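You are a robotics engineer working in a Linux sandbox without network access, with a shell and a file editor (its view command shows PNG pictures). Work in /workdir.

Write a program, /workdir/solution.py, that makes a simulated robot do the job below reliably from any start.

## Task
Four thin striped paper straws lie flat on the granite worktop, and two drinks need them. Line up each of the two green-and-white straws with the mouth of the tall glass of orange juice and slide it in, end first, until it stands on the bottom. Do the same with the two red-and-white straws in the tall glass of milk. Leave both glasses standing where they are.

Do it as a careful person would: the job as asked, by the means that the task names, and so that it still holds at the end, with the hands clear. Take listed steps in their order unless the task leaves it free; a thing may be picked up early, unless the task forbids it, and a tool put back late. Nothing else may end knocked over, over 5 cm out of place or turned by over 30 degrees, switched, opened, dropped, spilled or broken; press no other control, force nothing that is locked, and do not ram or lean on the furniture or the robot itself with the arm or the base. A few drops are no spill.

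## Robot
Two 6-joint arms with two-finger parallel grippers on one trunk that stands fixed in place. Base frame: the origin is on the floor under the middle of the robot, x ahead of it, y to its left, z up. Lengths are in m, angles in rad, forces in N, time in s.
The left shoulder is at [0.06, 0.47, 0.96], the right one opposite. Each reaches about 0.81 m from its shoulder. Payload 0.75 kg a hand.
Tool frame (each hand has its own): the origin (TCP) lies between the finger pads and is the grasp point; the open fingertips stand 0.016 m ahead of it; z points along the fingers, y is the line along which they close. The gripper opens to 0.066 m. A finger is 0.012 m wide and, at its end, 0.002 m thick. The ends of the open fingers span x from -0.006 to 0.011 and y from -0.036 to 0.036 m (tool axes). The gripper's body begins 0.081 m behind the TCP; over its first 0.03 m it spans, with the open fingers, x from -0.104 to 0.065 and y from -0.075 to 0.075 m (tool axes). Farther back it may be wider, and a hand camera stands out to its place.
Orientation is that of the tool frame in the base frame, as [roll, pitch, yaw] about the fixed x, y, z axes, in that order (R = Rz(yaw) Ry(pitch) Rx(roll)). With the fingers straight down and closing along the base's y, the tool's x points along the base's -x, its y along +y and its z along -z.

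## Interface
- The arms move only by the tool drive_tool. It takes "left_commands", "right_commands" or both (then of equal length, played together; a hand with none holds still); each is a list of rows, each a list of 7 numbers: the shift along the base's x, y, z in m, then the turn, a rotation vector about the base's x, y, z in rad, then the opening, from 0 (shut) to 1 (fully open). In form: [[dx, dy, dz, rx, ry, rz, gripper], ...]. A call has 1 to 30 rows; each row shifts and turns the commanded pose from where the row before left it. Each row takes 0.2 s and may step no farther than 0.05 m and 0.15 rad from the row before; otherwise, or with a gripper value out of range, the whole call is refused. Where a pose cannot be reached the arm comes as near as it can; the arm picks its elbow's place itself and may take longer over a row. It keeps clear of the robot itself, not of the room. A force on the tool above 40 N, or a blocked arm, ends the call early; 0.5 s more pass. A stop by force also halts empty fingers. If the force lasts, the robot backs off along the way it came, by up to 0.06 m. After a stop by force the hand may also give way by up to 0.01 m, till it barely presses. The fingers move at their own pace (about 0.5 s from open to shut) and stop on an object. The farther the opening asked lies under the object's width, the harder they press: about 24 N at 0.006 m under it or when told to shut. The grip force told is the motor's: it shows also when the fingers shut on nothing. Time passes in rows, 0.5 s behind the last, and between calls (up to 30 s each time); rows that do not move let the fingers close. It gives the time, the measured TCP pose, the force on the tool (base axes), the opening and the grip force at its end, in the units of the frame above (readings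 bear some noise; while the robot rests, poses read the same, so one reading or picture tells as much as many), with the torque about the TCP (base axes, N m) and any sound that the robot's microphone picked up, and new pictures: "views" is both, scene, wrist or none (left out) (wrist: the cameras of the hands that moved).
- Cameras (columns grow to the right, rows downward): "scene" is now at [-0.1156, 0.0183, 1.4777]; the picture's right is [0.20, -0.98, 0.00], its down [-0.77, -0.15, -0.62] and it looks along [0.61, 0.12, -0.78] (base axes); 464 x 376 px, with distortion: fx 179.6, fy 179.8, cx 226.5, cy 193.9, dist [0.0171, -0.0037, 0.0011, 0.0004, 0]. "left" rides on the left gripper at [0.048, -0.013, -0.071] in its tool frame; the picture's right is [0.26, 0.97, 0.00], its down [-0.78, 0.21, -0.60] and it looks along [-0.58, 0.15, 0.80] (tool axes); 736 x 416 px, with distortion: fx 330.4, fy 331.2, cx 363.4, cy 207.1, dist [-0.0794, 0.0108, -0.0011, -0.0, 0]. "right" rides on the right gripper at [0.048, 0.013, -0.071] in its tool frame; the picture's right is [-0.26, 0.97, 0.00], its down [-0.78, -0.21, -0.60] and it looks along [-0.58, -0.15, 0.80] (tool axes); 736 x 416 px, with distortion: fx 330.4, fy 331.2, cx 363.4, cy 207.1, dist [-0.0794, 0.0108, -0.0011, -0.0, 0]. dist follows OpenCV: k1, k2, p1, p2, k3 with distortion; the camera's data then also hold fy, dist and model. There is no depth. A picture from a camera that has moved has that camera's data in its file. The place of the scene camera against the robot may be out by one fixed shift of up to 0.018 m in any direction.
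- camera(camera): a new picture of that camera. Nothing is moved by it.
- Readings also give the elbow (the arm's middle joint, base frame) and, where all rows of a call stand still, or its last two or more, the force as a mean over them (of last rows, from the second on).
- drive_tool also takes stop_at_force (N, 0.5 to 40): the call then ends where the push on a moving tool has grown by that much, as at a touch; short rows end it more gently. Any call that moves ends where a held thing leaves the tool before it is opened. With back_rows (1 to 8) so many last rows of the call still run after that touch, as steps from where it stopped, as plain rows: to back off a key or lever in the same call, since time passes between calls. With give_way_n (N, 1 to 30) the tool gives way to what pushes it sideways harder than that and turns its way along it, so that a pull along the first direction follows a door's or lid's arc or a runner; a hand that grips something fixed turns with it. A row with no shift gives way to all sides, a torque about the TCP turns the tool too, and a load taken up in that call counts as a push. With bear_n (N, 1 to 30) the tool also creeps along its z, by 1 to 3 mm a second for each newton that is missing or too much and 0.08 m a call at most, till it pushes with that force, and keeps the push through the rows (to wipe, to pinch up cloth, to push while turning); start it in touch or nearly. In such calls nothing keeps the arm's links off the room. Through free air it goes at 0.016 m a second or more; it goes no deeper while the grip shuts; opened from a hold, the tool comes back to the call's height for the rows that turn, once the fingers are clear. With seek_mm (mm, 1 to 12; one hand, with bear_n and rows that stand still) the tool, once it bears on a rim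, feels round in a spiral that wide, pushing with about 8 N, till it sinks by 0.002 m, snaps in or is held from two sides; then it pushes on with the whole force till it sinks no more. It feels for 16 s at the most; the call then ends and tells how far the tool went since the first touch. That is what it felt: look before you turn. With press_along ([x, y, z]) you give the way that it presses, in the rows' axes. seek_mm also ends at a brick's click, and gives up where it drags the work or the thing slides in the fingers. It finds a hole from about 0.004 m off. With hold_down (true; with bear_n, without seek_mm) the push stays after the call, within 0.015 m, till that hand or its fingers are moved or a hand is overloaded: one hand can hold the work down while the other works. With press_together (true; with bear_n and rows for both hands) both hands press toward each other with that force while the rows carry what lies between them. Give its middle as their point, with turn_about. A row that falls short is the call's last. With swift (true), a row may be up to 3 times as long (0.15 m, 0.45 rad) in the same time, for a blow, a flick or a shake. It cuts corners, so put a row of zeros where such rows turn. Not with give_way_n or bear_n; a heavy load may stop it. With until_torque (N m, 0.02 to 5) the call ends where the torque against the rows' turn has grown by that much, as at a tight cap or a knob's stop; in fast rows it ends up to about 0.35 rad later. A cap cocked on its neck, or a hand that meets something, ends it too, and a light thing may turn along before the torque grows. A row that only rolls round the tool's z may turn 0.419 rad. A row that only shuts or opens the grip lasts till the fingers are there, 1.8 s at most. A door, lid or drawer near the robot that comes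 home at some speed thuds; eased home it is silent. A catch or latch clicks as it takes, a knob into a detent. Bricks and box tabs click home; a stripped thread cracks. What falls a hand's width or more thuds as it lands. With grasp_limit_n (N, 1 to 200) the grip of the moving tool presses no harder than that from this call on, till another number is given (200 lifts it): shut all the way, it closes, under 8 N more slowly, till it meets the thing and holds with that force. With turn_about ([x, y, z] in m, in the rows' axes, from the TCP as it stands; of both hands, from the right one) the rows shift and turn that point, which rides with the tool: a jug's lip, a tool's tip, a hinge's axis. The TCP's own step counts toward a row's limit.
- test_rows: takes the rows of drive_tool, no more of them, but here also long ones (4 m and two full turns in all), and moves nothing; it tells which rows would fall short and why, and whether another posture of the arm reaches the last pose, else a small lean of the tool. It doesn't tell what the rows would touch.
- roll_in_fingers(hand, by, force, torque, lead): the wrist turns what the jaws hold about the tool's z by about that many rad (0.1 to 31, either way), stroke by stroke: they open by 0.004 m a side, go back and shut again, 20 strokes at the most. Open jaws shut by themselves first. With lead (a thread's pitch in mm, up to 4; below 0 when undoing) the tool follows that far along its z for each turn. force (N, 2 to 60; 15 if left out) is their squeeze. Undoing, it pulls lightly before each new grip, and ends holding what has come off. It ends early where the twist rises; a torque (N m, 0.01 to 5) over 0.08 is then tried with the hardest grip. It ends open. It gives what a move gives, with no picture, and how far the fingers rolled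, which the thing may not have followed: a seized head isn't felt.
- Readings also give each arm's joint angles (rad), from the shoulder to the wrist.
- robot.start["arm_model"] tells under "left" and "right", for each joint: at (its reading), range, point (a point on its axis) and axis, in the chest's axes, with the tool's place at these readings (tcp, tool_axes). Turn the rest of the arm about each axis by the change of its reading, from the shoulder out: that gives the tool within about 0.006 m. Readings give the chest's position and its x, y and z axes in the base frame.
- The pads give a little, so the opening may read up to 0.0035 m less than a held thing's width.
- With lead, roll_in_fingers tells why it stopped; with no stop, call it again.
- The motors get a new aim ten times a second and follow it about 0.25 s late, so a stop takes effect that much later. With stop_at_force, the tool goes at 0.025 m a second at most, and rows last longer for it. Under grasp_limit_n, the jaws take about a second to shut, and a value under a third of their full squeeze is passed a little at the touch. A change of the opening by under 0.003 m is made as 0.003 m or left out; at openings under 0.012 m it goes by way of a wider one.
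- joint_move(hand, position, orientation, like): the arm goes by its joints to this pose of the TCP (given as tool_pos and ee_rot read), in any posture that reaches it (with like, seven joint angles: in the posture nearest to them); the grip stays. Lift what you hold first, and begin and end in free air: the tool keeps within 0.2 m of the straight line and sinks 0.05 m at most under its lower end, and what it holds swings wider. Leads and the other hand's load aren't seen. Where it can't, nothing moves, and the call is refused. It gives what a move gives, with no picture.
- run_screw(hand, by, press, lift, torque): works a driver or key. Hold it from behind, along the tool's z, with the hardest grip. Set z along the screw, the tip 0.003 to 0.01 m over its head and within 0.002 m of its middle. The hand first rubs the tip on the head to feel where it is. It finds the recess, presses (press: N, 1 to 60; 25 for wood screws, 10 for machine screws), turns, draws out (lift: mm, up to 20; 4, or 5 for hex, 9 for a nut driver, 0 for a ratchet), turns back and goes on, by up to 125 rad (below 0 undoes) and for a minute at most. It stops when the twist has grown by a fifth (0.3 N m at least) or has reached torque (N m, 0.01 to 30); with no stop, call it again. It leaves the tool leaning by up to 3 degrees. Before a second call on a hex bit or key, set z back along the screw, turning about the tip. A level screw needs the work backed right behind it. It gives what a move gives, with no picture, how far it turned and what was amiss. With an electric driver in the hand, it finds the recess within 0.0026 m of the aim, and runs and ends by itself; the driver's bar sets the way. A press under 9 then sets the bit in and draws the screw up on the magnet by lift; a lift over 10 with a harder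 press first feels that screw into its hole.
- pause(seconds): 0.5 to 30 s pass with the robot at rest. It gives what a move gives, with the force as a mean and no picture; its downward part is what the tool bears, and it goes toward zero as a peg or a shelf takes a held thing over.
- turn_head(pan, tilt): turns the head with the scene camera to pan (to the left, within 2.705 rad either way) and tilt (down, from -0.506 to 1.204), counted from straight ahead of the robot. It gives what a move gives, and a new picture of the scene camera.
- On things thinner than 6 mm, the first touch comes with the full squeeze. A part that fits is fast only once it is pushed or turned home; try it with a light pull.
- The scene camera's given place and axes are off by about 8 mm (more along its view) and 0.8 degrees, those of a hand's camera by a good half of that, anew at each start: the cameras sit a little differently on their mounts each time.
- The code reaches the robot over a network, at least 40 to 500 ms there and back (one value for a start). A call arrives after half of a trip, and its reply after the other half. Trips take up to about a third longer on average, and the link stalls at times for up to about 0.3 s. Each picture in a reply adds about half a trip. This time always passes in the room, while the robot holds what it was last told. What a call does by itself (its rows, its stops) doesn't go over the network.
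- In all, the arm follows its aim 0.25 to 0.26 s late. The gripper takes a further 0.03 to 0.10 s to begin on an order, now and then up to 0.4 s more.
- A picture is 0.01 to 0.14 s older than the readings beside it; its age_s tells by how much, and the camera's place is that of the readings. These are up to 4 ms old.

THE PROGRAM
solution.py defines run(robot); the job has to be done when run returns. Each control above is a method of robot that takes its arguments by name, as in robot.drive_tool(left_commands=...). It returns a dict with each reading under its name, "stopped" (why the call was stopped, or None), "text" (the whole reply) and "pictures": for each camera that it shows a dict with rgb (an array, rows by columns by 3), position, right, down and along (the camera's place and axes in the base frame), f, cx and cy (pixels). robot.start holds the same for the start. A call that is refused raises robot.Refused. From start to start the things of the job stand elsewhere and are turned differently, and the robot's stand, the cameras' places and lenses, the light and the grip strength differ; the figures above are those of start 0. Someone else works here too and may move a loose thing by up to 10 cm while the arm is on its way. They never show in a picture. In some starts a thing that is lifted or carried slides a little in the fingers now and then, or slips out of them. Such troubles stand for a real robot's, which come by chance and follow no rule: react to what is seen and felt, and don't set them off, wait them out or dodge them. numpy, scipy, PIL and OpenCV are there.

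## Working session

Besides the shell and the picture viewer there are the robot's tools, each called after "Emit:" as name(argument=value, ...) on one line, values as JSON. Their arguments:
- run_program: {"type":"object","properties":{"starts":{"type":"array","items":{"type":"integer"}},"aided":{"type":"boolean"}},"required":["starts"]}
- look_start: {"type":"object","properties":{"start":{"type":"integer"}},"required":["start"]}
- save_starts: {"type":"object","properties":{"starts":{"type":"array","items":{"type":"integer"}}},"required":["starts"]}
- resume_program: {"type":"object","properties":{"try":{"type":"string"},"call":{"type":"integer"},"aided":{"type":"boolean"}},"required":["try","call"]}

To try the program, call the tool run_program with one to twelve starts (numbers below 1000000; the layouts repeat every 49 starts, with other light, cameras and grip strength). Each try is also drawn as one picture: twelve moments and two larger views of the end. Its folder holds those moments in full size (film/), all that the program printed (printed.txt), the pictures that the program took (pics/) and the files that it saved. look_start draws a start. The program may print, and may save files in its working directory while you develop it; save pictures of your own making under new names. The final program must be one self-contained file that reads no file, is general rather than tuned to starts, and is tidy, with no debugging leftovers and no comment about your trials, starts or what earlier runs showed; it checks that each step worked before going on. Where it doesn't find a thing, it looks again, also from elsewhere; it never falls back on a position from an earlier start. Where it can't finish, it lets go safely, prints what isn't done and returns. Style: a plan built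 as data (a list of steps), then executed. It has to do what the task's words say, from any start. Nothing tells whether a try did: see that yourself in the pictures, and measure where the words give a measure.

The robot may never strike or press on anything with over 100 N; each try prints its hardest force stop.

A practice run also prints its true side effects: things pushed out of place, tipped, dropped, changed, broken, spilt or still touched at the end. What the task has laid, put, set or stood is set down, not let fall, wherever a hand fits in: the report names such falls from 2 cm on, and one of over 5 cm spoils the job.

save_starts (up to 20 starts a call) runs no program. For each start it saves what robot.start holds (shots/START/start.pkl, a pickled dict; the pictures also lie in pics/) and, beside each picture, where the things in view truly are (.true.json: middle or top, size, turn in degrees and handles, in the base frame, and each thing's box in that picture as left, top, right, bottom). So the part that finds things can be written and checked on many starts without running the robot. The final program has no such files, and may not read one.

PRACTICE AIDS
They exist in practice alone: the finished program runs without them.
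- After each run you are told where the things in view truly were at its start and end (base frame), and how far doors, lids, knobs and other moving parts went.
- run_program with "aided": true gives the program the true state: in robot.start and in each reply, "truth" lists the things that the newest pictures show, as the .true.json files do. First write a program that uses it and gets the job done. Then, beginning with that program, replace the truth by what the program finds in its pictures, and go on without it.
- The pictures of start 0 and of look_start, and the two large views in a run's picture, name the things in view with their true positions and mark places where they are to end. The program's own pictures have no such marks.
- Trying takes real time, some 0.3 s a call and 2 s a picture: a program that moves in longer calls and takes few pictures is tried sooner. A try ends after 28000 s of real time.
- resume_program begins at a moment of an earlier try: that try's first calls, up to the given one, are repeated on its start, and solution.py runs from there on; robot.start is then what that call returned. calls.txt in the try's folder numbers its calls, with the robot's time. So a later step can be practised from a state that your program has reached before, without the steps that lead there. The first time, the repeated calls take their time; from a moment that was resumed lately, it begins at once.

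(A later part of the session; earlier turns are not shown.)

```bash
cd /workdir && cat src/f_job.py
```

```text
# ---------------------------------------------------------------- doing the job

# Joint readings of the left arm; the right one mirrors them.
PARK = np.array([0.19, -0.52, 1.57, 0.0, 2.05, 0.19])
SURVEY = np.array([[-0.40, -0.37, 1.50, 0, 1.96, -0.35], [-0.82, 0.29, 0.81, 0, 1.89, 0.10],
                   [-0.74, 0.35, 0.65, 0, 1.74, -1.70], [-0.27, -0.17, 1.36, 0, 1.31, 2.70],
                   [-0.70, 0.39, 0.63, 0, 1.27, 2.40]])
# A firm grip flattens a paper straw, and a force limit acts too late on so thin a thing.
# So the fingers are sent to just under its width, again and again till they press lightly.
NEAR_OPENING = 0.012
PINCH_WIDTHS = [0.0056, 0.0055] + [0.0054] * 6 + [0.0053] * 6 + [0.0052] * 4
HOLDING_FORCE, FAINT_FORCE = 0.9, 0.5
JOINT_FRICTION, ARM_STIFFNESS = 7.0, 2800.0  # N and N/m, at the tool
ATTEMPTS = 7


def mirrored(joints, arm):
    side = SIDE[arm.hand]
    return joints * [side, 1, 1, side, 1, side]


def glass_outline(mouth, radius=GLASS_RADIUS):
    ring = radius * heading(np.arange(6) * np.pi / 3)
    return np.concatenate([mouth + ring, mouth + ring[::2] + (BOTTOM + 0.02 - RIM) * UP])


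class Job:
    """The steps of the plan, and the moves and looks that they are made of."""

    def __init__(self, robot):
        self.robot = robot
        self.arms = [Arm(hand, robot.start) for hand in SIDE]
        self.scene = Scene(self.arms)
        self.worker, self.watcher = self.arms
        self.load_colour = None
        self.way = None
        self.trail = []  # the poses passed on the way down into a glass
        self.used_eyes = []  # where the present stage has looked from
        self.swings = itertools.cycle([0.0, 0.2, 0.1])
        self.counted = dict.fromkeys(DRINKS, 0)

    # -- moves

    def send(self, arm, poses, opening=None):
        """Command these tool poses (as the arm reads them), one after the other."""
        arm.asked_opening = arm.asked_opening if opening is None else opening
        grip = float(min(arm.asked_opening / FULL_OPENING, 1.0))
        rows = []
        for (start, start_axes), (position, axes) in zip([arm.sent, *poses], poses):
            shift, spin = position - start, turn_between(start_axes, axes)
            count = int(max(np.linalg.norm(shift) / 0.04, np.linalg.norm(spin) / 0.13)) + 1
            rows += [(np.r_[shift, spin] / count).tolist() + [grip]] * count
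        for first in range(0, len(rows), 30):
            part = rows[first:first + 30]
            try:
                reply = self.robot.drive_tool(**{arm.hand + "_commands": part})
            except self.robot.Refused as refusal:
                raise Trouble("a move was refused: %s" % refusal) from refusal
            for each in self.arms:
                each.update(reply)
            if reply["stopped"] or "out of reach" in reply["text"]:
                arm.sent = arm.read
                raise Trouble("the %s arm stopped: %s" % (arm.hand, reply["stopped"] or "out of reach"))
            for row in part:
                arm.sent = arm.sent[0] + row[:3], turn(row[3:6]) @ arm.sent[1]

    def grip(self, arm, opening):
        self.send(arm, [arm.sent], opening)

    def sweep(self, arm, nodes, opening=None):
        """Move evenly through these joint readings."""
        poses, last = [], inverse(arm.hand, *arm.sent)
        for node in nodes:
            positions, axes, _, _ = forward(arm.hand, along([last, node], 41))
            length = np.linalg.norm(np.diff(positions, axis=0), axis=1).max() * 40
            angle = np.linalg.norm(turn_between(axes[:-1], axes[1:]), axis=1).max() * 40
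            count = int(max(length / 0.039, angle / 0.128, np.abs(node - last).max() / 0.2)) + 1
            poses += zip(*forward(arm.hand, along([last, node], count + 1)[1:])[:2])
            last = node
        self.send(arm, poses, opening)

    def travel(self, arm, joints, opening=None):
        """Go to these true joint angles by a free way."""
        arm.asked_opening = arm.asked_opening if opening is None else opening
        self.sweep(arm, self.scene.route(arm, joints) - arm.errors[:6])

    def park(self, arm):
        joints = mirrored(PARK, arm) + arm.errors[:6]
        if np.abs(arm.joints - joints).max() > 0.2:
            self.travel(arm, joints, FULL_OPENING if arm.load is None else None)

    def nudge(self, arm, position, axes):
        """Move the command by what the tool lacks to this true pose, which makes up for its sag."""
        wanted = forward(arm.hand, arm.solve(position, axes) - arm.errors[:6])
        lead = np.clip(arm.sent[0] - arm.read[0], -0.03, 0.03)
        twist = np.clip(turn_between(arm.read[1], arm.sent[1]), -0.08, 0.08)
        self.send(arm, [(wanted[0] + lead, turn(twist) @ wanted[1])])

    def settle(self, arm, position, axes, tries=3):
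        """Nudge until the fingertips, or the free end of a held straw, are where they belong."""
        point = GRIP if arm.load is None else arm.load[1]
        for _ in range(tries):
            now, now_axes = arm.pose()
            miss = position + axes @ point - now - now_axes @ point
            if np.hypot(*miss[:2]) < 0.002 and abs(miss[2]) < 0.008:
                break
            self.nudge(arm, position, axes)

    def rise(self, arm, height):
        position, axes = arm.pose()
        self.nudge(arm, position + height * UP, axes)

    def feel_down(self, arm, position, axes, depth=0.01):
        """Lower the tool till it bears on something or is `depth` past this pose, then ease off.

        Gives the height over the pose at which it stopped.
        """
        height, friction = arm.pose()[0][2] - position[2], [JOINT_FRICTION]
        for _ in range(20):
            self.nudge(arm, position + (height - 0.004) * UP, axes)
            last, height = height, arm.pose()[0][2] - position[2]
            if last - height > 0.002:
                friction.append(arm.upward_force)
            push = arm.upward_force - np.median(friction)
            if height < -depth or (last - height < 0.001 and push > (5 if height < 0.01 else 15)):
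                ease = np.clip(arm.upward_force / ARM_STIFFNESS, 0.001, 0.008)
                self.send(arm, [(arm.sent[0] + ease * UP, arm.sent[1])])
                return height
        raise Trouble("the %s hand does not come down" % arm.hand)

    def lower_to_top(self, arm, position, axes):
        self.settle(arm, position + 0.012 * approach(axes), axes)
        if self.feel_down(arm, position, axes) > 0.01:
            raise Trouble("the fingers met something over the worktop")

    def feels_straw(self, arm):
        for _ in range(3):
            if arm.squeeze > FAINT_FORCE:
                return True
            self.grip(arm, arm.asked_opening)
        return False

    def close_on_straw(self, arm):
        for width in PINCH_WIDTHS:
            self.grip(arm, width)
            if arm.squeeze > HOLDING_FORCE and arm.opening < 2 * STRAW_RADIUS:
                return
            self.grip(arm, NEAR_OPENING)
        raise Trouble("the fingers missed the straw")

    # -- looks

    def picture(self, arm):
        picture = self.robot.camera(camera=arm.hand)["pictures"][arm.hand]
        view = View(arm, picture, self.scene.other(arm))
        if self.scene.worktop:
            self.scene.worktop.add(view)
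        return view

    def look_at(self, arm, points, other_poses=()):
        """A picture of these points, from a place that this stage has not used yet."""
        self.travel(arm, self.scene.viewpoint(arm, points, other_poses, self.used_eyes), FULL_OPENING)
        view = self.picture(arm)
        self.used_eyes = self.used_eyes[-2:] + [view.eye]
        return view

    def look_around(self):
        """Pictures of the whole worktop from both hands, from other places each time."""
        views, shift = [], next(self.swings) * np.array([1, -0.3, 0, 0, 0, -1])
        for arm in self.arms:
            self.park(self.scene.other(arm))
            for joints in SURVEY + shift:
                self.travel(arm, mirrored(joints, arm) + arm.errors[:6], FULL_OPENING)
                views.append(self.picture(arm))
        return views

    def note_lying(self, views, colour):
        """Bring the list of lying straws up to date with these views."""
        straws = []
        for straw in self.scene.lying[colour]:
            refined = refine_lying(views, colour, straw)
            if refined is not None or straw_shown(views, colour, straw)[1] < 0.25:
                straws.append(straw if refined is None else refined)
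        self.scene.lying[colour] = []
        for straw in straws + find_lying(views, colour):
            if not any(same_straw(straw, known) for known in self.scene.lying[colour]):
                self.scene.lying[colour].append(straw)

    def note_glass(self, views, drink):
        """Bring a glass's place up to date; gives how far it has shifted, or None if it is not seen."""
        mouth = find_glass(views, drink, self.scene.glasses[drink])
        if mouth is None:
            return None
        shift, self.scene.glasses[drink] = mouth - self.scene.glasses[drink], mouth
        self.scene.standing[drink] = [ends + shift for ends in self.scene.standing[drink]]
        return shift

    def note_standing(self, views, colour):
        drink, most = DRINKS[colour], 2 - len(self.scene.lying[colour])
        straws = find_standing(views, colour, self.scene.glasses[drink], most)
        self.counted[colour] = len(straws)
        # Straws that were put in but are not seen now are still kept clear of.
        unseen = self.scene.standing[drink] if len(straws) < most else []
        self.scene.standing[drink] = straws + unseen[:2]

    def held_straw(self):
        position, axes = self.worker.pose()
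        return position + self.worker.load @ axes.T

    def find_load(self, seen, above=0.0):
        """The straw in the worker's fingers, by the watcher's view and the worker's own, or None."""
        views = [seen, self.picture(self.worker)]
        return find_held(views, self.load_colour, self.worker.pose(), self.worker.load, above)

    def measure_load(self, seen):
        """Bring the straw's place in the fingers up to date; gives how far it has shifted."""
        load = self.find_load(seen, OVER_DRINK)
        if load is None:
            raise Trouble("the straw is not seen in the fingers")
        shift, self.worker.load = np.abs(load - self.worker.load).max(), load
        return shift

    def holds_straw(self):
        """Tell by the squeeze or, where that is too faint, by a look."""
        arm = self.worker
        if arm.load is not None and not self.feels_straw(arm):
            arm.load = self.find_load(self.look_at(self.watcher, along(self.held_straw(), 9)))
        return arm.load is not None

    def sight_straw(self, grasp, position, axes, straw):
        """Correct a grasp's pose, and the straw's ends, by a picture from close over them."""
        view = self.picture(grasp.arm)
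        seen = refine_lying([view], self.load_colour, straw)
        if seen is None or distance_to_segment(along(seen, 9)[1:-1], straw).max() > 0.008:
            self.note_lying([view], self.load_colour)
            raise Trouble("the straw is not where it was")
        swing = about(2, np.cross(unit(straw[1] - straw[0]), unit(seen[1] - seen[0]))[2])
        return seen[0] + swing @ (position - straw[0]), swing @ axes, seen

    # -- steps

    def unfold(self):
        for arm in self.arms:
            park = mirrored(PARK, arm)
            self.sweep(arm, [np.r_[arm.joints[0], park[1:5], arm.joints[5]], park], FULL_OPENING)

    def survey(self):
        self.scene.worktop = None
        views = self.look_around()
        self.scene.worktop = Worktop(self.arms, views)
        glasses = {drink: find_glass(views, drink) for drink in DRINKS.values()}
        if any(mouth is None for mouth in glasses.values()):
            raise Trouble("a glass was not found")
        self.scene.glasses = glasses
        self.scene.lying = {colour: find_lying(views, colour) for colour in DRINKS}

    def inspect_glass(self, colour):
        if self.worker.load is not None:
            return
        mouth = self.scene.glasses[DRINKS[colour]]
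        points = np.r_[glass_outline(mouth), glass_outline(mouth + 0.06 * UP, 0.05)[:6]]
        views = [self.look_at(arm, points) for arm in self.arms]
        self.note_glass(views, DRINKS[colour])
        self.note_standing(views, colour)

    def take_stock(self, colour):
        """Search for a straw that is neither lying, nor held, nor standing where it was seen."""
        def missing():
            return 2 - len(self.scene.lying[colour]) - self.counted[colour] - (self.worker.load is not None)

        if missing() > 0 and self.worker.load is None:
            self.inspect_glass(colour)
            if missing() > 0:
                views = self.look_around()
                for each, drink in DRINKS.items():
                    self.note_glass(views, drink)
                    self.note_lying(views, each)

    def pick_up(self, colour):
        if self.worker.load is not None:
            if self.load_colour == colour:
                return
            self.lay_down()
        scene, straws = self.scene, self.scene.lying[colour]
        if not straws:
            raise Trouble("no %s straw was found on the worktop" % colour)
        self.withdraw()
        grasp = scene.best_grasp(straws, DRINKS[colour], self.arms)
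        if grasp is not None:
            self.pinch(grasp, colour)
            return
        grasps = [grasp for arm in self.arms for straw in straws
                  for grasp in scene.grasps(arm, straw, (0.03, 0.06, 0.09))]
        if not grasps:
            raise Trouble("no %s straw is within reach" % colour)
        self.pinch(min(grasps, key=lambda grasp: grasp.cost), colour)
        self.lay_down()
        raise Trouble("the straw first had to be laid within better reach")

    def pinch(self, grasp, colour):
        arm, scene = grasp.arm, self.scene
        self.worker, self.watcher, self.load_colour = arm, scene.other(arm), colour
        (position, axes), straw = grasp.pose, grasp.straw
        scene.failed_pinches.append(position)
        self.travel(arm, arm.solve(position + HOVER * approach(axes), axes), LOOK_OPENING)
        for height, opening in ((HOVER, LOOK_OPENING), (0.025, PINCH_OPENING)):
            arm.asked_opening = opening
            self.settle(arm, position + height * approach(axes), axes, 2)
            position, axes, straw = self.sight_straw(grasp, position, axes, straw)
        self.lower_to_top(arm, position, axes)
        self.grip(arm, NEAR_OPENING)
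        if abs(axes[2, 1]) > 0.1:
            self.feel_down(arm, position, axes)  # Closing has lifted the lower one of leaning fingers.
        self.close_on_straw(arm)
        self.rise(arm, 0.025)
        if not self.feels_straw(arm):
            raise Trouble("the straw did not come up with the fingers")
        arm.load = grasp.load
        scene.lying[colour] = [each for each in scene.lying[colour] if each is not grasp.straw]
        scene.failed_pinches.pop()
        self.rise(arm, HOVER)

    def lay_down(self):
        arm, colour = self.worker, self.load_colour
        self.park(self.watcher)
        position, axes = self.scene.resting_place(arm, arm.load, DRINKS[colour])
        self.travel(arm, arm.solve(position + HOVER * UP, axes))
        self.settle(arm, position + 0.03 * UP, axes)
        self.lower_to_top(arm, position, axes)
        self.scene.lying[colour].append(position + arm.load @ axes.T)
        self.grip(arm, LOOK_OPENING)
        arm.load = None
        self.rise(arm, HOVER + 0.02)
        self.note_lying([self.picture(arm)], colour)

    def line_up(self, colour):
        arm, scene, drink = self.worker, self.scene, DRINKS[colour]
        self.park(self.watcher)
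        way = self.way = scene.insertion(arm, arm.load, drink)
        if way is None:
            self.lay_down()
            raise Trouble("the straw does not go in as it was held")
        self.travel(arm, arm.solve(*way.pose(arm.load, 0.0)))
        self.settle(arm, *way.pose(arm.load, 0.0))
        points = np.r_[glass_outline(scene.glasses[drink]), along(self.held_straw(), 7)[2:],
                       way.feet[1] + np.outer([0.08, 0.11, 0.14], unit(way.leans[1]))]
        ahead = [arm.solve(*way.pose(arm.load, 1.0)), arm.solve(*way.retreat(arm.load))]
        seen = self.look_at(self.watcher, points, ahead)
        shift, slip = self.note_glass([seen], drink), self.measure_load(seen)
        if shift is None:
            self.note_glass([self.look_at(self.watcher, glass_outline(scene.glasses[drink], 0.12))], drink)
        if shift is None or np.linalg.norm(shift) > 0.01:
            raise Trouble("the glass of %s is not where it was" % drink)
        if slip > 0.02:
            raise Trouble("the straw has shifted in the fingers")
        way.feet += shift
        self.settle(arm, *way.pose(arm.load, 0.0))

    def descend(self, shares):
        for share in shares:
            self.trail.append(self.worker.pose())
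            self.settle(self.worker, *self.way.pose(self.worker.load, share), 2)

    def foot_in_glass(self, drink):
        return np.linalg.norm((self.held_straw()[1] - self.scene.glasses[drink])[:2]) < BORE_RADIUS + 0.002

    def enter(self, colour):
        self.descend((0.1, 0.25))
        seen = self.picture(self.watcher)
        shift, slip = self.note_glass([seen], DRINKS[colour]), self.measure_load(seen)
        if slip > 0.02 or (shift is not None and np.linalg.norm(shift) > 0.01):
            raise Trouble("the straw or the glass has shifted")
        if not self.foot_in_glass(DRINKS[colour]):
            raise Trouble("the straw has missed the mouth")

    def slide_down(self, colour):
        arm = self.worker
        self.descend((0.45, 0.65, 0.82, 0.93))
        self.feel_down(arm, *self.way.pose(arm.load, 1.0), depth=0.003)
        self.measure_load(self.picture(self.watcher))
        if self.held_straw()[1, 2] > BOTTOM + 0.008:
            raise Trouble("the straw stopped short of the bottom")

    def let_go(self, colour):
        arm = self.worker
        self.scene.standing[DRINKS[colour]].append(self.held_straw()[::-1])
        position, axes = arm.pose()
        self.send(arm, [arm.sent] * 3, RELEASE_OPENING)
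        arm.load, self.trail = None, []
        self.nudge(arm, position + self.way.withdrawal, axes)
        self.grip(arm, FULL_OPENING)

    def check_standing(self, colour, count):
        self.note_standing([self.picture(arm) for arm in self.arms], colour)
        if self.counted[colour] < count:
            raise Trouble("the straw is not seen standing in the glass")

    def withdraw(self):
        for arm in (self.worker, self.watcher):
            self.park(arm)

    # -- after trouble

    def recover(self):
        """Bring the working hand back into free air, and find out whether it has its straw."""
        arm = self.worker
        while self.trail:
            self.settle(arm, *self.trail.pop(), 1 if self.trail else 3)
        if arm.pose()[0][2] < TOP + HOVER:
            if arm.load is None:
                self.grip(arm, PINCH_OPENING)
            self.rise(arm, HOVER + 0.02)
        self.holds_straw()

    def give_up(self):
        if self.worker.load is not None:
            self.lay_down()

    def attempt(self, name, action, *arguments):
        """Do one step; tells whether it worked."""
        try:
            getattr(self, action)(*arguments)
        except Trouble as trouble:
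            print("%s: %s" % (name, trouble))
            return False
        return True

    def carry_out(self, stage):
        """Do a stage's steps, from the first one again after trouble; tells whether it is done."""
        self.used_eyes = []
        for _ in range(ATTEMPTS):
            for step in stage.steps:
                if not self.attempt(stage.name, *step):
                    break
                if step is stage.steps[-1] or (stage.count and self.counted[stage.colour] >= stage.count):
                    return True
            self.attempt(stage.name, "recover")
        self.attempt(stage.name, "give_up")
        return False


@dataclass
class Stage:
    """Steps to be done in order; they end early once `count` straws of `colour` stand in their glass."""
    name: str
    steps: list
    colour: str = None
    count: int = 0


def build_plan():
    def straw_steps(colour, count):
        actions = ("take_stock", "pick_up", "line_up", "enter", "slide_down", "let_go")
        return [(action, colour) for action in actions] + [("check_standing", colour, count)]

    plan = [Stage("raise the hands", [("unfold",)]), Stage("survey the worktop", [("survey",)])]
    plan += [Stage("stand %s straw %d in the %s" % (colour, count, drink),
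                   straw_steps(colour, count), colour, count)
             for colour, drink in DRINKS.items() for count in (1, 2)]
    plan += [Stage("see both %s straws in the %s" % (colour, drink),
                   [("inspect_glass", colour)] + straw_steps(colour, 2), colour, 2)
             for colour, drink in DRINKS.items()]
    return plan + [Stage("take the hands clear", [("withdraw",)])]


def run(robot):
    job = Job(robot)
    for stage in build_plan():
        if (stage.count and not job.scene.glasses) or not job.carry_out(stage):
            print("not done:", stage.name)
```

```bash
cd /workdir && cat src/e_plan.py src/d_find.py
```

```text
# ---------------------------------------------------------------- choosing the moves

LOOK_OPENING, PINCH_OPENING, RELEASE_OPENING = 0.036, 0.026, 0.018
HOVER, ENTRY_HEIGHT = 0.06, 0.03


def shortfall(value, wanted):
    """Cost that is zero from `wanted` upward and one at zero."""
    return (np.maximum(wanted - value, 0) / wanted) ** 2


def frame(first, second):
    """Axes whose first is `first` and whose second is as near to `second` as can be."""
    third = unit(np.cross(first, second))
    return np.stack(np.broadcast_arrays(first, np.cross(third, first), third), -1)


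def holding_pose(load, far_end, axis, pointing):
    """Tool pose that puts the held straw's free end at `far_end`, its gripped end toward `axis`."""
    axes = frame(axis, pointing) @ frame(unit(load[0] - load[1]), UP).T
    return far_end - axes @ load[1], axes


def approach(axes):
    """The direction nearest to straight up along which a straw stays midway between the fingers."""
    return unit(UP - axes[..., 2:, 1] * axes[..., 1])


@dataclass
class Grasp:
    arm: Arm
    straw: np.ndarray
    pose: tuple
    load: np.ndarray
    cost: float


@dataclass
class Insertion:
    """The way of the straw's foot from over the mouth to the bottom, and how it leans."""
    feet: np.ndarray
    leans: np.ndarray
    pointing: np.ndarray
    cost: float = 0.0

    def pose(self, load, share):
        foot, lean = (ends[0] + share * (ends[1] - ends[0]) for ends in (self.feet, self.leans))
        return holding_pose(load, foot, unit(lean), self.pointing)

    @property
    def withdrawal(self):
        return 0.06 * UP - 0.04 * self.pointing

    def retreat(self, load):
        position, axes = self.pose(load, 1.0)
        return position + self.withdrawal, axes


class Scene:
    """Where the things are, and which moves fit between them."""

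    def __init__(self, arms):
        self.arms = arms
        self.worktop = None
        self.glasses = {}
        self.lying = {colour: [] for colour in DRINKS}
        self.standing = {drink: [] for drink in DRINKS.values()}
        self.failed_pinches = []

    def other(self, arm):
        return next(other for other in self.arms if other is not arm)

    def gaps(self, arm, joints, opening, load=None, other_poses=()):
        """Clearance of the arm from known things, from the other arm, from clutter and from the top."""
        centres, radii = arm.balls(joints, opening)
        hand = len(hand_balls(opening))
        if load is not None:
            position, axes = arm.pose(joints)
            straw = position[..., None, :] + along(load, 9) @ np.swapaxes(axes, -1, -2)
            centres, radii = np.concatenate([straw, centres], -2), np.r_[[0.005] * 9, radii]
            hand += 9
        height = centres[..., 2]
        things = np.ones(height.shape) if self.glasses else height - RIM
        for mouth in self.glasses.values():
            aside = np.linalg.norm(centres[..., :2] - mouth[:2], axis=-1) - GLASS_RADIUS
            things = np.minimum(things, np.hypot(np.maximum(aside, 0), np.maximum(height - RIM, 0)))
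        for straw in itertools.chain(*self.standing.values()):
            things = np.minimum(things, distance_to_segment(centres, straw) - STRAW_RADIUS)

        robot = np.ones(height.shape)
        robot[..., :hand] = np.hypot(np.maximum(centres[..., :hand, 0] - 0.13, 0),
                                     np.maximum(height[..., :hand] - 1.05, 0))
        other = self.other(arm)
        for other_joints in [other.joints, *other_poses]:
            tip, axes, elbow, wrist = forward(other.hand, other_joints)
            body = tip - 0.1 * axes[:, 2]
            for ends, radius in (((elbow, wrist), 0.05), ((wrist, tip), 0.05),
                                 ((body - 0.05 * axes[:, 0], body + 0.001 * axes[:, 0]), 0.085)):
                robot = np.minimum(robot, distance_to_segment(centres, ends) - radius)

        room = map_lookup(self.worktop.to_clutter, centres) if self.worktop else 0
        clutter = np.hypot(room, np.maximum(height - TOP - CLUTTER_HEIGHT, 0))
        return [(gap - radii).min(-1) for gap in (things, robot, clutter, height - TOP)]

    @staticmethod
    def strain(arm, joints):
        """Cost of joints near their limits; prohibitive beyond them."""
        read = joints - arm.errors[:6]
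        margin = np.minimum(read - JOINT_LOW, JOINT_HIGH - read)
        near = shortfall(margin, np.array([0.2, 0.05, 0.3, 0.2, 0.15, 0.15])).sum(-1)
        return np.minimum(near, 20) + 100 * (margin.min(-1) < 0)

    def route(self, arm, goal):
        """Joint angles to pass on the way to the goal, ending with it."""
        start, opening = arm.joints, max(arm.opening, arm.asked_opening)
        shares = np.linspace(0, 1, 37)
        blend = np.maximum(1 - np.abs(3 * shares[:, None] - np.arange(4)), 0)
        straight = along([start, goal], 4)

        def nodes(detour):
            return straight + np.pad(detour.reshape(-1, 2, 6), ((0, 0), (1, 1), (0, 0)))

        def clearance(joints):
            things, robot, clutter, top = self.gaps(arm, joints, opening, arm.load)
            return np.minimum(np.minimum(things, robot - 0.01), top), clutter

        def score(detour):
            joints = blend @ nodes(detour)
            firm, clutter = clearance(joints)
            steps = np.linalg.norm(np.diff(joints, axis=1) * [1, 1, 0.7, 0.3, 0.4, 0.2], axis=-1)
            risk = 30 * shortfall(firm, 0.05) + 6 * shortfall(clutter, 0.03)
            off_range = ~arm.reaches(nodes(detour)[:, 1:3]).all(-1)
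            return -((steps * (1 + risk[:, 1:] + risk[:, :-1])).sum(-1) + 100 * off_range)

        detour = np.zeros(12)
        ends = clearance(np.array([start, goal]))[0]
        firm, clutter = clearance(blend @ straight)
        if firm.min() < min(0.05, ends.min() - 0.001) or clutter.min() < min(0.02, *clutter[[0, -1]]):
            spread = np.tile([0.2, 0.25, 0.2, 0.3, 0.3, 0.5], 2)
            detour = best_fit(score, np.vstack([detour, scatter(detour, spread, 200),
                                                scatter(detour, spread / 3, 100)]), 8)
        if clearance(blend @ nodes(detour)[0])[0].min() < min(0.012, ends.min() - 0.004):
            raise Trouble("there is no free way for the %s arm" % arm.hand)
        return nodes(detour)[0, 1:]

    def pinch_cost(self, arm, position, axes, straw):
        """Cost of lowering the open fingers to these poses and of raising them again."""
        back = HOVER * approach(axes)
        joints = arm.solve(position + np.array([0 * back, back / 2, back, 0 * back + HOVER * UP]), axes)
        things, robot, clutter, _ = self.gaps(arm, joints, PINCH_OPENING)
        cost = self.strain(arm, joints) + 8 * shortfall(things, 0.035) + 2 * shortfall(clutter, 0.02)
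        cost = (cost + 100 * ((things < 0.008) | (robot < 0.01))).max(0)
        for failed in self.failed_pinches:
            cost = cost + 3 * (np.linalg.norm(position - failed, axis=-1) < 0.02)
        for other in itertools.chain(*self.lying.values()):
            if other is not straw:
                for aside in (-0.5, 0, 0.5):
                    finger = position + axes @ (GRIP + [0, aside * PINCH_OPENING, 0])
                    cost = cost + 10 * shortfall(distance_to_segment(finger, other), 0.018)
        return cost

    def grasps(self, arm, straw, stubs=(0.02, 0.027)):
        """The ways to pinch a lying straw, `stubs` from an end, the cheapest first."""
        end, stub, pitch, roll = (grid.ravel() for grid in np.meshgrid(
            [0, 1], stubs, np.radians([0, -10, 10, -20, 20, -30, 30]),
            np.radians([0, -8, 8, -15, 15, -22, 22])))
        axis = unit(straw[1 - end] - straw[end])
        axes = frame(-axis, -UP) @ about(0, roll - np.pi / 2) @ about(1, -pitch)
        position = straw[end] + stub[:, None] * axis - axes @ GRIP
        cost = (self.pinch_cost(arm, position, axes, straw) + (pitch / 0.35) ** 2 + (roll / 0.2) ** 2
                + 0.5 * (stub != stubs[0]))
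        return [Grasp(arm, straw, (position[i], axes[i]),
                      (straw[[end[i], 1 - end[i]]] - position[i]) @ axes[i], cost[i])
                for i in np.argsort(cost) if cost[i] < 100]

    def insertion(self, arm, load, drink):
        """The cheapest way to slide the held straw into the glass, or None."""
        mouth, others = self.glasses[drink], self.standing[drink]
        outward = np.arctan2(*(mouth - SHOULDER[arm.hand])[1::-1])
        shares = np.array([0, 0.18, 0.4, 0.6, 0.8, 1.0])[:, None, None]

        def build(choice):
            pointing = heading(outward + choice[..., 0])
            entry, crossing, seat = (choice[..., i:i + 1] * pointing
                                     + choice[..., i + 1:i + 2] * np.cross(UP, pointing)
                                     for i in (2, 4, 6))
            first, last = UP - choice[..., 1:2] * pointing, UP + (crossing - seat) / (RIM - BOTTOM)
            feet = np.array([mouth + entry + ENTRY_HEIGHT * first, mouth + seat + (BOTTOM - RIM) * UP])
            return Insertion(feet, np.array([first, last]), pointing)

        def cost(choice):
            way = build(choice)
            position, axes = way.pose(load, shares)
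            joints = arm.solve(np.concatenate([position, [way.retreat(load)[0]]]), axes[[*range(6), 5]])
            things, robot, clutter, _ = self.gaps(arm, joints, RELEASE_OPENING)
            total = (self.strain(arm, joints) + 8 * shortfall(things, 0.022) + shortfall(clutter, 0.02)
                     + 100 * ((things < 0.003) | (robot < 0.01))).max(0)
            total += 100 * (np.abs(np.diff(joints, axis=0)).max((0, 2)) > 0.8)
            foot, top = (position + axes @ end for end in load[::-1])
            to_rim = np.clip((RIM - foot[..., 2:]) / (top - foot)[..., 2:], 0, 1)
            for point, weight in ((foot, 4), (foot + to_rim * (top - foot), 6)):
                wall = BORE_RADIUS - STRAW_RADIUS - np.linalg.norm((point - mouth)[1:, :, :2], axis=-1)
                total += (weight * shortfall(wall, 0.022) + 100 * (wall < 0.004)).max(0)
            for other in others:
                apart = distance_to_segment(along([foot, top], 25), other).min((0, 1)) - 2 * STRAW_RADIUS
                total += 8 * shortfall(apart, 0.014)
                tipping = (way.leans[1] - UP) @ unit((other[1] - other[0]) * [1, 1, 0])
                total += 1.5 * np.minimum(shortfall(-tipping, 0.03), 4)
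            if not others:
                # The first straw is to tip away from the hand, which leaves room for the second.
                total += 1.5 * np.minimum(shortfall(choice[:, 4] - choice[:, 6], 0.012), 2)
            change = np.linalg.norm(way.leans[1] - way.leans[0], axis=-1)
            return total + 0.2 * choice[:, 0] ** 2 + 2 * choice[:, 1] ** 2 + 3 * change ** 2

        choice = best_fit(lambda choice: -cost(choice),
                          scatter(np.r_[0, 0.1, np.zeros(6)], [0.8, 0.15] + [0.007] * 6, 700), 12)
        way = build(choice)
        way.cost = cost(choice[None])[0]
        return way if way.cost < 100 else None

    def best_grasp(self, straws, drink, arms):
        """The grasp of one of these straws from which it goes best into the glass, or None."""
        best, lowest, known = None, 40.0, {}
        options = [grasp for arm in arms for straw in straws for grasp in self.grasps(arm, straw)
                   if np.linalg.norm(self.glasses[drink] - SHOULDER[arm.hand]) < 0.85]
        for grasp in sorted(options, key=lambda grasp: grasp.cost):
            if grasp.cost + 1 > lowest:
                break
            key = (grasp.arm, *np.round(grasp.load[1] / 0.004))
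            if key not in known:
                way = self.insertion(grasp.arm, grasp.load, drink)
                known[key] = way.cost if way else np.inf
            if grasp.cost + known[key] < lowest:
                best, lowest = grasp, grasp.cost + known[key]
        return best

    def resting_place(self, arm, load, drink):
        """Tool pose that lays the held straw on bare granite, where it can be taken for the glass."""
        x, y, yaw = (grid.ravel() for grid in np.meshgrid(
            np.arange(0.33, 0.6, 0.035), np.arange(-0.35, 0.36, 0.035), np.arange(16) * np.pi / 8))
        ends = lying_ends(x, y, yaw)
        points = along(np.swapaxes(ends, 0, 1), 9)
        room = map_lookup(self.worktop.room, points).min(0)
        for other in itertools.chain(*self.lying.values()):
            room = np.minimum(room, distance_to_segment(points, other).min(0))
        for mouth in self.glasses.values():
            room = np.minimum(room, np.linalg.norm((points - mouth)[..., :2], axis=-1).min(0) - 0.05)
        position, axes = holding_pose(load, ends[:, 1], -heading(yaw), -UP)
        cost = self.pinch_cost(arm, position, axes, None) + 20 * shortfall(room, 0.06) + 100 * (room < 0.01)
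        taker = min(self.arms, key=lambda one: np.linalg.norm(self.glasses[drink] - SHOULDER[one.hand]))
        reach = np.linalg.norm((ends - SHOULDER[taker.hand])[..., :2], axis=-1).min(1)
        best = np.argmin(cost + 60 * np.maximum(np.abs(reach - 0.42) - 0.08, 0))
        if cost[best] >= 100:
            raise Trouble("there is no place to lay the straw down")
        return position[best], axes[best]

    def viewpoint(self, arm, points, other_poses=(), avoid=()):
        """Joint angles from which the arm's camera sees these points well, away from `avoid`."""
        middle, (eye, eye_axes) = points.mean(0), arm.true_mount()
        free = np.float32(~arm.finger_mask(FULL_OPENING))
        free = cv2.erode(free, disc(3), borderValue=0)
        other = self.other(arm)
        balls = [other.balls(joints, other.opening) for joints in [other.joints, *other_poses[:1]]]
        balls += [(mouth + np.outer([-0.12, -0.08, -0.04, 0, 0.04], UP), [GLASS_RADIUS] * 5)
                  for mouth in self.glasses.values() if np.linalg.norm((mouth - middle)[:2]) > 0.05]
        blockers, sizes = (np.concatenate(part) for part in zip(*balls))
        inward = np.arctan2(*(middle - SHOULDER[arm.hand])[1::-1])

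        def build(choice):
            bearing, dip, distance, roll, tip = np.moveaxis(choice, -1, 0)
            sight = np.cos(dip)[..., None] * heading(inward + bearing) - np.sin(dip)[..., None] * UP
            camera = frame(sight, -UP)[..., [2, 1, 0]] * [-1, 1, 1] @ about(2, roll) @ about(0, tip)
            axes, place = camera @ eye_axes.T, middle - distance[..., None] * sight
            return arm.solve(place - axes @ eye, axes), place, camera

        def cost(choice):
            joints, place, camera = build(choice)
            sights = points - place[:, None]
            seen = sample(free, (arm.lens.pixels(sights @ camera) - 1.5) / 4)
            towards = blockers - place[:, None]
            ahead = np.clip(towards @ np.swapaxes(unit(sights), 1, 2), 0,
                            np.linalg.norm(sights, axis=-1)[:, None])
            seen *= ((towards ** 2).sum(-1)[..., None] - ahead ** 2 > sizes[:, None] ** 2).all(1)
            things, robot, clutter, top = self.gaps(arm, joints, FULL_OPENING, None, other_poses)
            total = 12 * (1 - seen.mean(-1)) + self.strain(arm, joints)
            for gap in (things, robot, clutter, top):
                total += 8 * shortfall(gap, 0.07) + 100 * (gap < 0.03)
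            for old in avoid:
                total += 6 * shortfall(np.linalg.norm(place - old, axis=-1), 0.2)
            total += 3 * shortfall(place[:, 2] - RIM, 0.2) + 0.05 * np.abs(joints - arm.joints).sum(-1)
            return total + ((choice[:, 2] - 0.32) / 0.12) ** 2 + ((choice[:, 1] - 0.7) / 0.6) ** 2

        guesses = scatter(np.array([0, 0.7, 0.36, 0, 0]), [0.7, 0.25, 0.07, 2.0, 0.2], 1000)
        choice = best_fit(lambda choice: -cost(choice), guesses, 10)
        if cost(choice[None])[0] >= 100:
            raise Trouble("the %s camera finds no place to look from" % arm.hand)
        return build(choice)[0]


# ---------------------------------------------------------------- finding things

def find_glass(views, drink, near=None):
    """Middle of the mouth of the glass with this drink, or None.  The rim shows as a dark ring."""
    off_rim = np.hypot(*(np.indices((57, 57)) - 28)) * CELL - RIM_RADIUS
    ring, flanks = np.exp(-(off_rim / 0.0015) ** 2), np.exp(-((abs(off_rim) - 0.005) / 0.002) ** 2)
    ring, flanks = ring / ring.sum(), flanks / flanks.sum()
    dark, seen = 0, 0
    for view in views:
        pixels = view.pixels(map_layer(RIM))
        clear = sample(view.clear, pixels)
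        dark, seen = dark + sample(view.looks["rim"], pixels) * clear, seen + clear
    score = cv2.filter2D(dark, -1, ring - flanks) / np.sqrt(cv2.filter2D(seen, -1, ring) + 0.5)
    if near is not None:
        score[np.linalg.norm(map_layer(RIM) - near, axis=-1) > 0.13] = 0
    peaks = np.argwhere((score == cv2.dilate(score, disc(8))) & (score > 0.05))
    body = np.concatenate([0.017 * heading(np.arange(8) * np.pi / 4) + UP * height
                           for height in np.linspace(BOTTOM + 0.01, LEVEL - 0.005, 3)])
    for i, j in sorted(peaks, key=lambda cell: -score[tuple(cell)])[:12]:
        mouth = map_points(np.array([i, j]) + peak_offset(score, i, j), RIM)
        # Less evidence is asked for where the glass is known to have stood.
        known = near is not None and np.linalg.norm(mouth - near) < 0.006
        least_score, least_fill = (0.05, 0.15) if known else (0.11, 0.35)
        points = mouth - RIM * UP + body
        clear = np.array([view.sees(points) for view in views])
        filled = np.array([sample(view.looks[drink], view.pixels(points)) for view in views])
        if score[i, j] > least_score and clear.sum() > 8 and np.average(filled, None, clear) > least_fill:
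            return mouth
    return None


def straw_evidence(view, colour, ends, above=0.0):
    """How straws with these ends (..., 2, 3) fit a view.

    Gives, for each stripe's length of them, whether it is in sight and whether it stands out
    in this colour, and for each straw how well the stripes keep their known pitch.
    """
    axis = unit(ends[..., 1:, :] - ends[..., :1, :])
    lengths = (np.arange(88) + 0.5) * STRAW_LENGTH / 88
    points = ends[..., :1, :] + lengths[:, None] * axis
    across = STRAW_RADIUS * unit(np.cross(axis, view.eye - ends[..., :1, :]))
    face = view.pixels(points + np.cross(across, axis))
    edge = view.pixels(points + np.cross(across, axis) + across) - face

    def per_stripe(values):
        return values.reshape(values.shape[:-1] + (22, 4)).mean(-1)

    inner, other_inner, outer, other_outer = (
        per_stripe(sample(view.looks[colour], face + k * edge)) for k in (0.5, -0.5, 2.0, -2.0))
    contrast = (inner + other_inner) / 2 - np.maximum(outer, other_outer)
    clear = sample(view.clear, face) * (points[..., 2] > above)
    shade = sample(view.shade, face)
    ripple = (shade - np.repeat(per_stripe(shade), 4, -1)) * clear
    ripple /= np.repeat(np.sqrt(per_stripe(ripple ** 2) + 0.05 ** 2), 4, -1)
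    stripes = np.abs((ripple * np.exp(2j * np.pi * lengths / STRIPE_PITCH)).mean(-1)) * np.sqrt(2)
    return per_stripe(clear), contrast / (np.abs(contrast) + 0.05), stripes


def straw_score(views, colour, ends, above=0.0, doubt=0.15):
    total = 0
    for view in views:
        clear, coloured, stripes = straw_evidence(view, colour, ends, above)
        total = total + (clear * (coloured - doubt)).mean(-1) + 0.5 * stripes
    return total


def straw_shown(views, colour, ends, above=0.0):
    """The share of this straw that the views bear out, and the share that they deny."""
    clear, coloured, _ = (np.array(part) for part in
                          zip(*(straw_evidence(view, colour, ends, above) for view in views)))
    shown = ((clear > 0.7) & (coloured > 0.35)).any(0)
    return shown.mean(), ((clear > 0.7).any(0) & ~shown).mean()


def best_fit(score, guesses, rounds=14):
    """Improve on the best of the guesses by mixing them (differential evolution)."""
    random = np.random.default_rng(1)
    scores = np.concatenate([score(guesses[i:i + 500]) for i in range(0, len(guesses), 500)])
    for _ in range(rounds):
        best = np.argsort(-scores)[:24]
        guesses, scores = guesses[best], scores[best]
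        base, first, second = guesses[random.integers(0, [[8], [24], [24]], (3, 120))]
        mixed = base + random.uniform(0.1, 1.0, (120, 1)) * (first - second)
        mixed += 0.15 * guesses.std(0) * random.standard_normal(mixed.shape)
        guesses, scores = np.vstack([guesses, mixed]), np.r_[scores, score(mixed)]
    return guesses[scores.argmax()]


def scatter(middle, spread, count):
    return middle + spread * np.random.default_rng(0).standard_normal((count, len(middle)))


def lying_ends(x, y, yaw, height=TOP + STRAW_RADIUS):
    middle = np.stack([x, y, height + 0 * x], -1)[..., None, :]
    return middle + np.array([[-0.5], [0.5]]) * STRAW_LENGTH * heading(yaw)[..., None, :]


def refine_lying(views, colour, ends):
    """The straw on the worktop that fits the views best near these ends, or None."""
    views = [view for view in views if view.sees(along(ends, 10)).mean() > 0.15]
    if not views:
        return None
    middle, axis = ends.mean(0), unit(ends[1] - ends[0])
    yaw = np.arctan2(axis[1], axis[0])

    def place(fit):
        shift, aside, swing = np.moveaxis(fit, -1, 0)
        return lying_ends(middle[0] + shift * axis[0] - aside * axis[1],
                          middle[1] + shift * axis[1] + aside * axis[0], yaw + swing)

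    fit = best_fit(lambda fit: straw_score(views, colour, place(fit)) - 0.3 * np.abs(fit[:, 0]),
                   scatter(np.zeros(3), [0.015, 0.002, 0.02], 300), rounds=7)
    shown, denied = straw_shown(views, colour, place(fit))
    striped = max(straw_evidence(view, colour, place(fit))[2] for view in views)
    return place(fit) if shown > 0.3 and denied < 0.45 * shown and striped > 0.35 * shown else None


def find_lying(views, colour):
    """Ends of all straws of this colour that lie on the worktop in these views."""
    points = map_layer(TOP + STRAW_RADIUS)
    ridge, seen = 0, 0
    for view in views:
        pixels = view.pixels(points)
        clear = sample(view.clear, pixels)
        coloured = blur(sample(view.looks[colour], pixels) * clear, 1.5)
        thin = cv2.morphologyEx(np.maximum(coloured, 0), cv2.MORPH_TOPHAT, disc(6))
        ridge, seen = ridge + np.minimum(thin, 0.12), seen + clear
    ridge = ridge / (seen + 0.2)
    spots, weights = points[ridge > 0.03], ridge[ridge > 0.03]
    straws = []
    for _ in range(5):
        if len(spots) < 60:
            break
        ends = strongest_bar(spots, weights)
        straw = refine_lying(views, colour, ends)
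        if straw is not None and not any(same_straw(straw, known) for known in straws):
            straws.append(straw)
        rest = distance_to_segment(spots, ends if straw is None else straw) > 0.008
        spots, weights = spots[rest], weights[rest]
    return straws


def strongest_bar(spots, weights):
    """Ends of the straw-sized bar that covers most of the weighted spots."""
    best, step = (0, None), np.array([STRAW_LENGTH / 33, 0.002])
    for yaw in np.radians(np.arange(180)):
        axes = about(2, yaw)[:2, :2]
        flat = spots[:, :2] @ axes
        low = flat.min(0) - 17 * step
        cells = ((flat - low) / step).astype(int)
        grid = np.zeros(cells.max(0) + 18, np.float32)
        np.add.at(grid, tuple(cells.T), weights)
        grid = cv2.boxFilter(grid, -1, (3, 33), normalize=False, borderType=cv2.BORDER_CONSTANT)
        if grid.max() > best[0]:
            cell = np.array(np.unravel_index(grid.argmax(), grid.shape))
            best = grid.max(), lying_ends(*(axes @ (low + (cell + 0.5) * step)), yaw)
    return best[1]


def same_straw(ends, other):
    return distance_to_segment(along(ends, 9), other)[2:-2].max() < 0.008


def find_held(views, colour, pose, expected, above=0.0):
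    """Ends (tool frame; the gripped end first) of the straw in the fingers, or None."""
    axis = unit(expected[1] - expected[0])
    pitch = np.arctan2(axis[2], -axis[0])
    stub = (GRIP - expected[0]) @ axis

    def place(fit):
        stub, pitch, depth, aside, skew = np.moveaxis(fit, -1, 0)
        axis = unit(np.stack([-np.cos(pitch), skew, np.sin(pitch)], -1))
        middle = GRIP + np.stack([depth * np.sin(pitch), aside, depth * np.cos(pitch)], -1)
        lengths = np.stack([-stub, STRAW_LENGTH - stub], -1)[..., None]
        return middle[..., None, :] + lengths * axis[..., None, :]

    middle = np.array([stub, pitch, 0, 0, 0])

    def score(fit):
        prior = (((fit - middle) / [0.03, 0.5, 0.006, 0.004, 0.05]) ** 2).sum(1)
        return straw_score(views, colour, pose[0] + place(fit) @ pose[1].T, above, 0.3) - 0.02 * prior

    fit = best_fit(score, np.vstack([scatter(middle, [0.005, 0.05, 0.003, 0.0015, 0.012], 1500),
                                     scatter(middle, [0.02, 0.4, 0.004, 0.0015, 0.012], 3500)]), 20)
    shown, denied = straw_shown(views, colour, pose[0] + place(fit) @ pose[1].T, above)
    return place(fit) if shown > 0.35 and denied < 0.5 * shown else None


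def find_standing(views, colour, mouth, most):
    """Ends (the foot first) of up to `most` straws of this colour that stand in the glass."""
    def place(fit):
        foot = mouth + np.concatenate([fit[..., :2], BOTTOM - RIM + fit[..., 4:]], -1)
        crossing = mouth + np.concatenate([fit[..., 2:4], 0 * fit[..., 4:]], -1)
        return np.stack([foot, foot + STRAW_LENGTH * unit(crossing - foot)], -2)

    def score(fit):
        radii = np.stack([np.hypot(fit[:, 0], fit[:, 1]), np.hypot(fit[:, 2], fit[:, 3])])
        amiss = np.maximum(radii - BORE_RADIUS, 0).sum(0) + np.maximum(-0.005 - fit[:, 4], 0)
        return straw_score(views, colour, place(fit), OVER_DRINK, 0.3) - 40 * amiss - np.abs(fit[:, 4])

    random = np.random.default_rng(2)
    feet = BORE_RADIUS * np.sqrt(random.uniform(size=(5000, 1))) * heading(random.uniform(0, 7, 5000))
    leans = random.uniform(0.022, BORE_RADIUS, (5000, 1)) * heading(random.uniform(0, 7, 5000))
    guesses = np.c_[feet[:, :2], leans[:, :2], random.exponential(0.005, 5000)]
    straws = []
    for _ in range(most):
        ends = place(best_fit(score, guesses, 20))
        shown, denied = straw_shown(views, colour, ends, OVER_DRINK)
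        if shown < 0.3 or denied > 0.4 * shown or ends[0, 2] > BOTTOM + 0.02:
            break
        straws.append(ends)
        views = [view.without(ends, colour) for view in views]
    return straws
```

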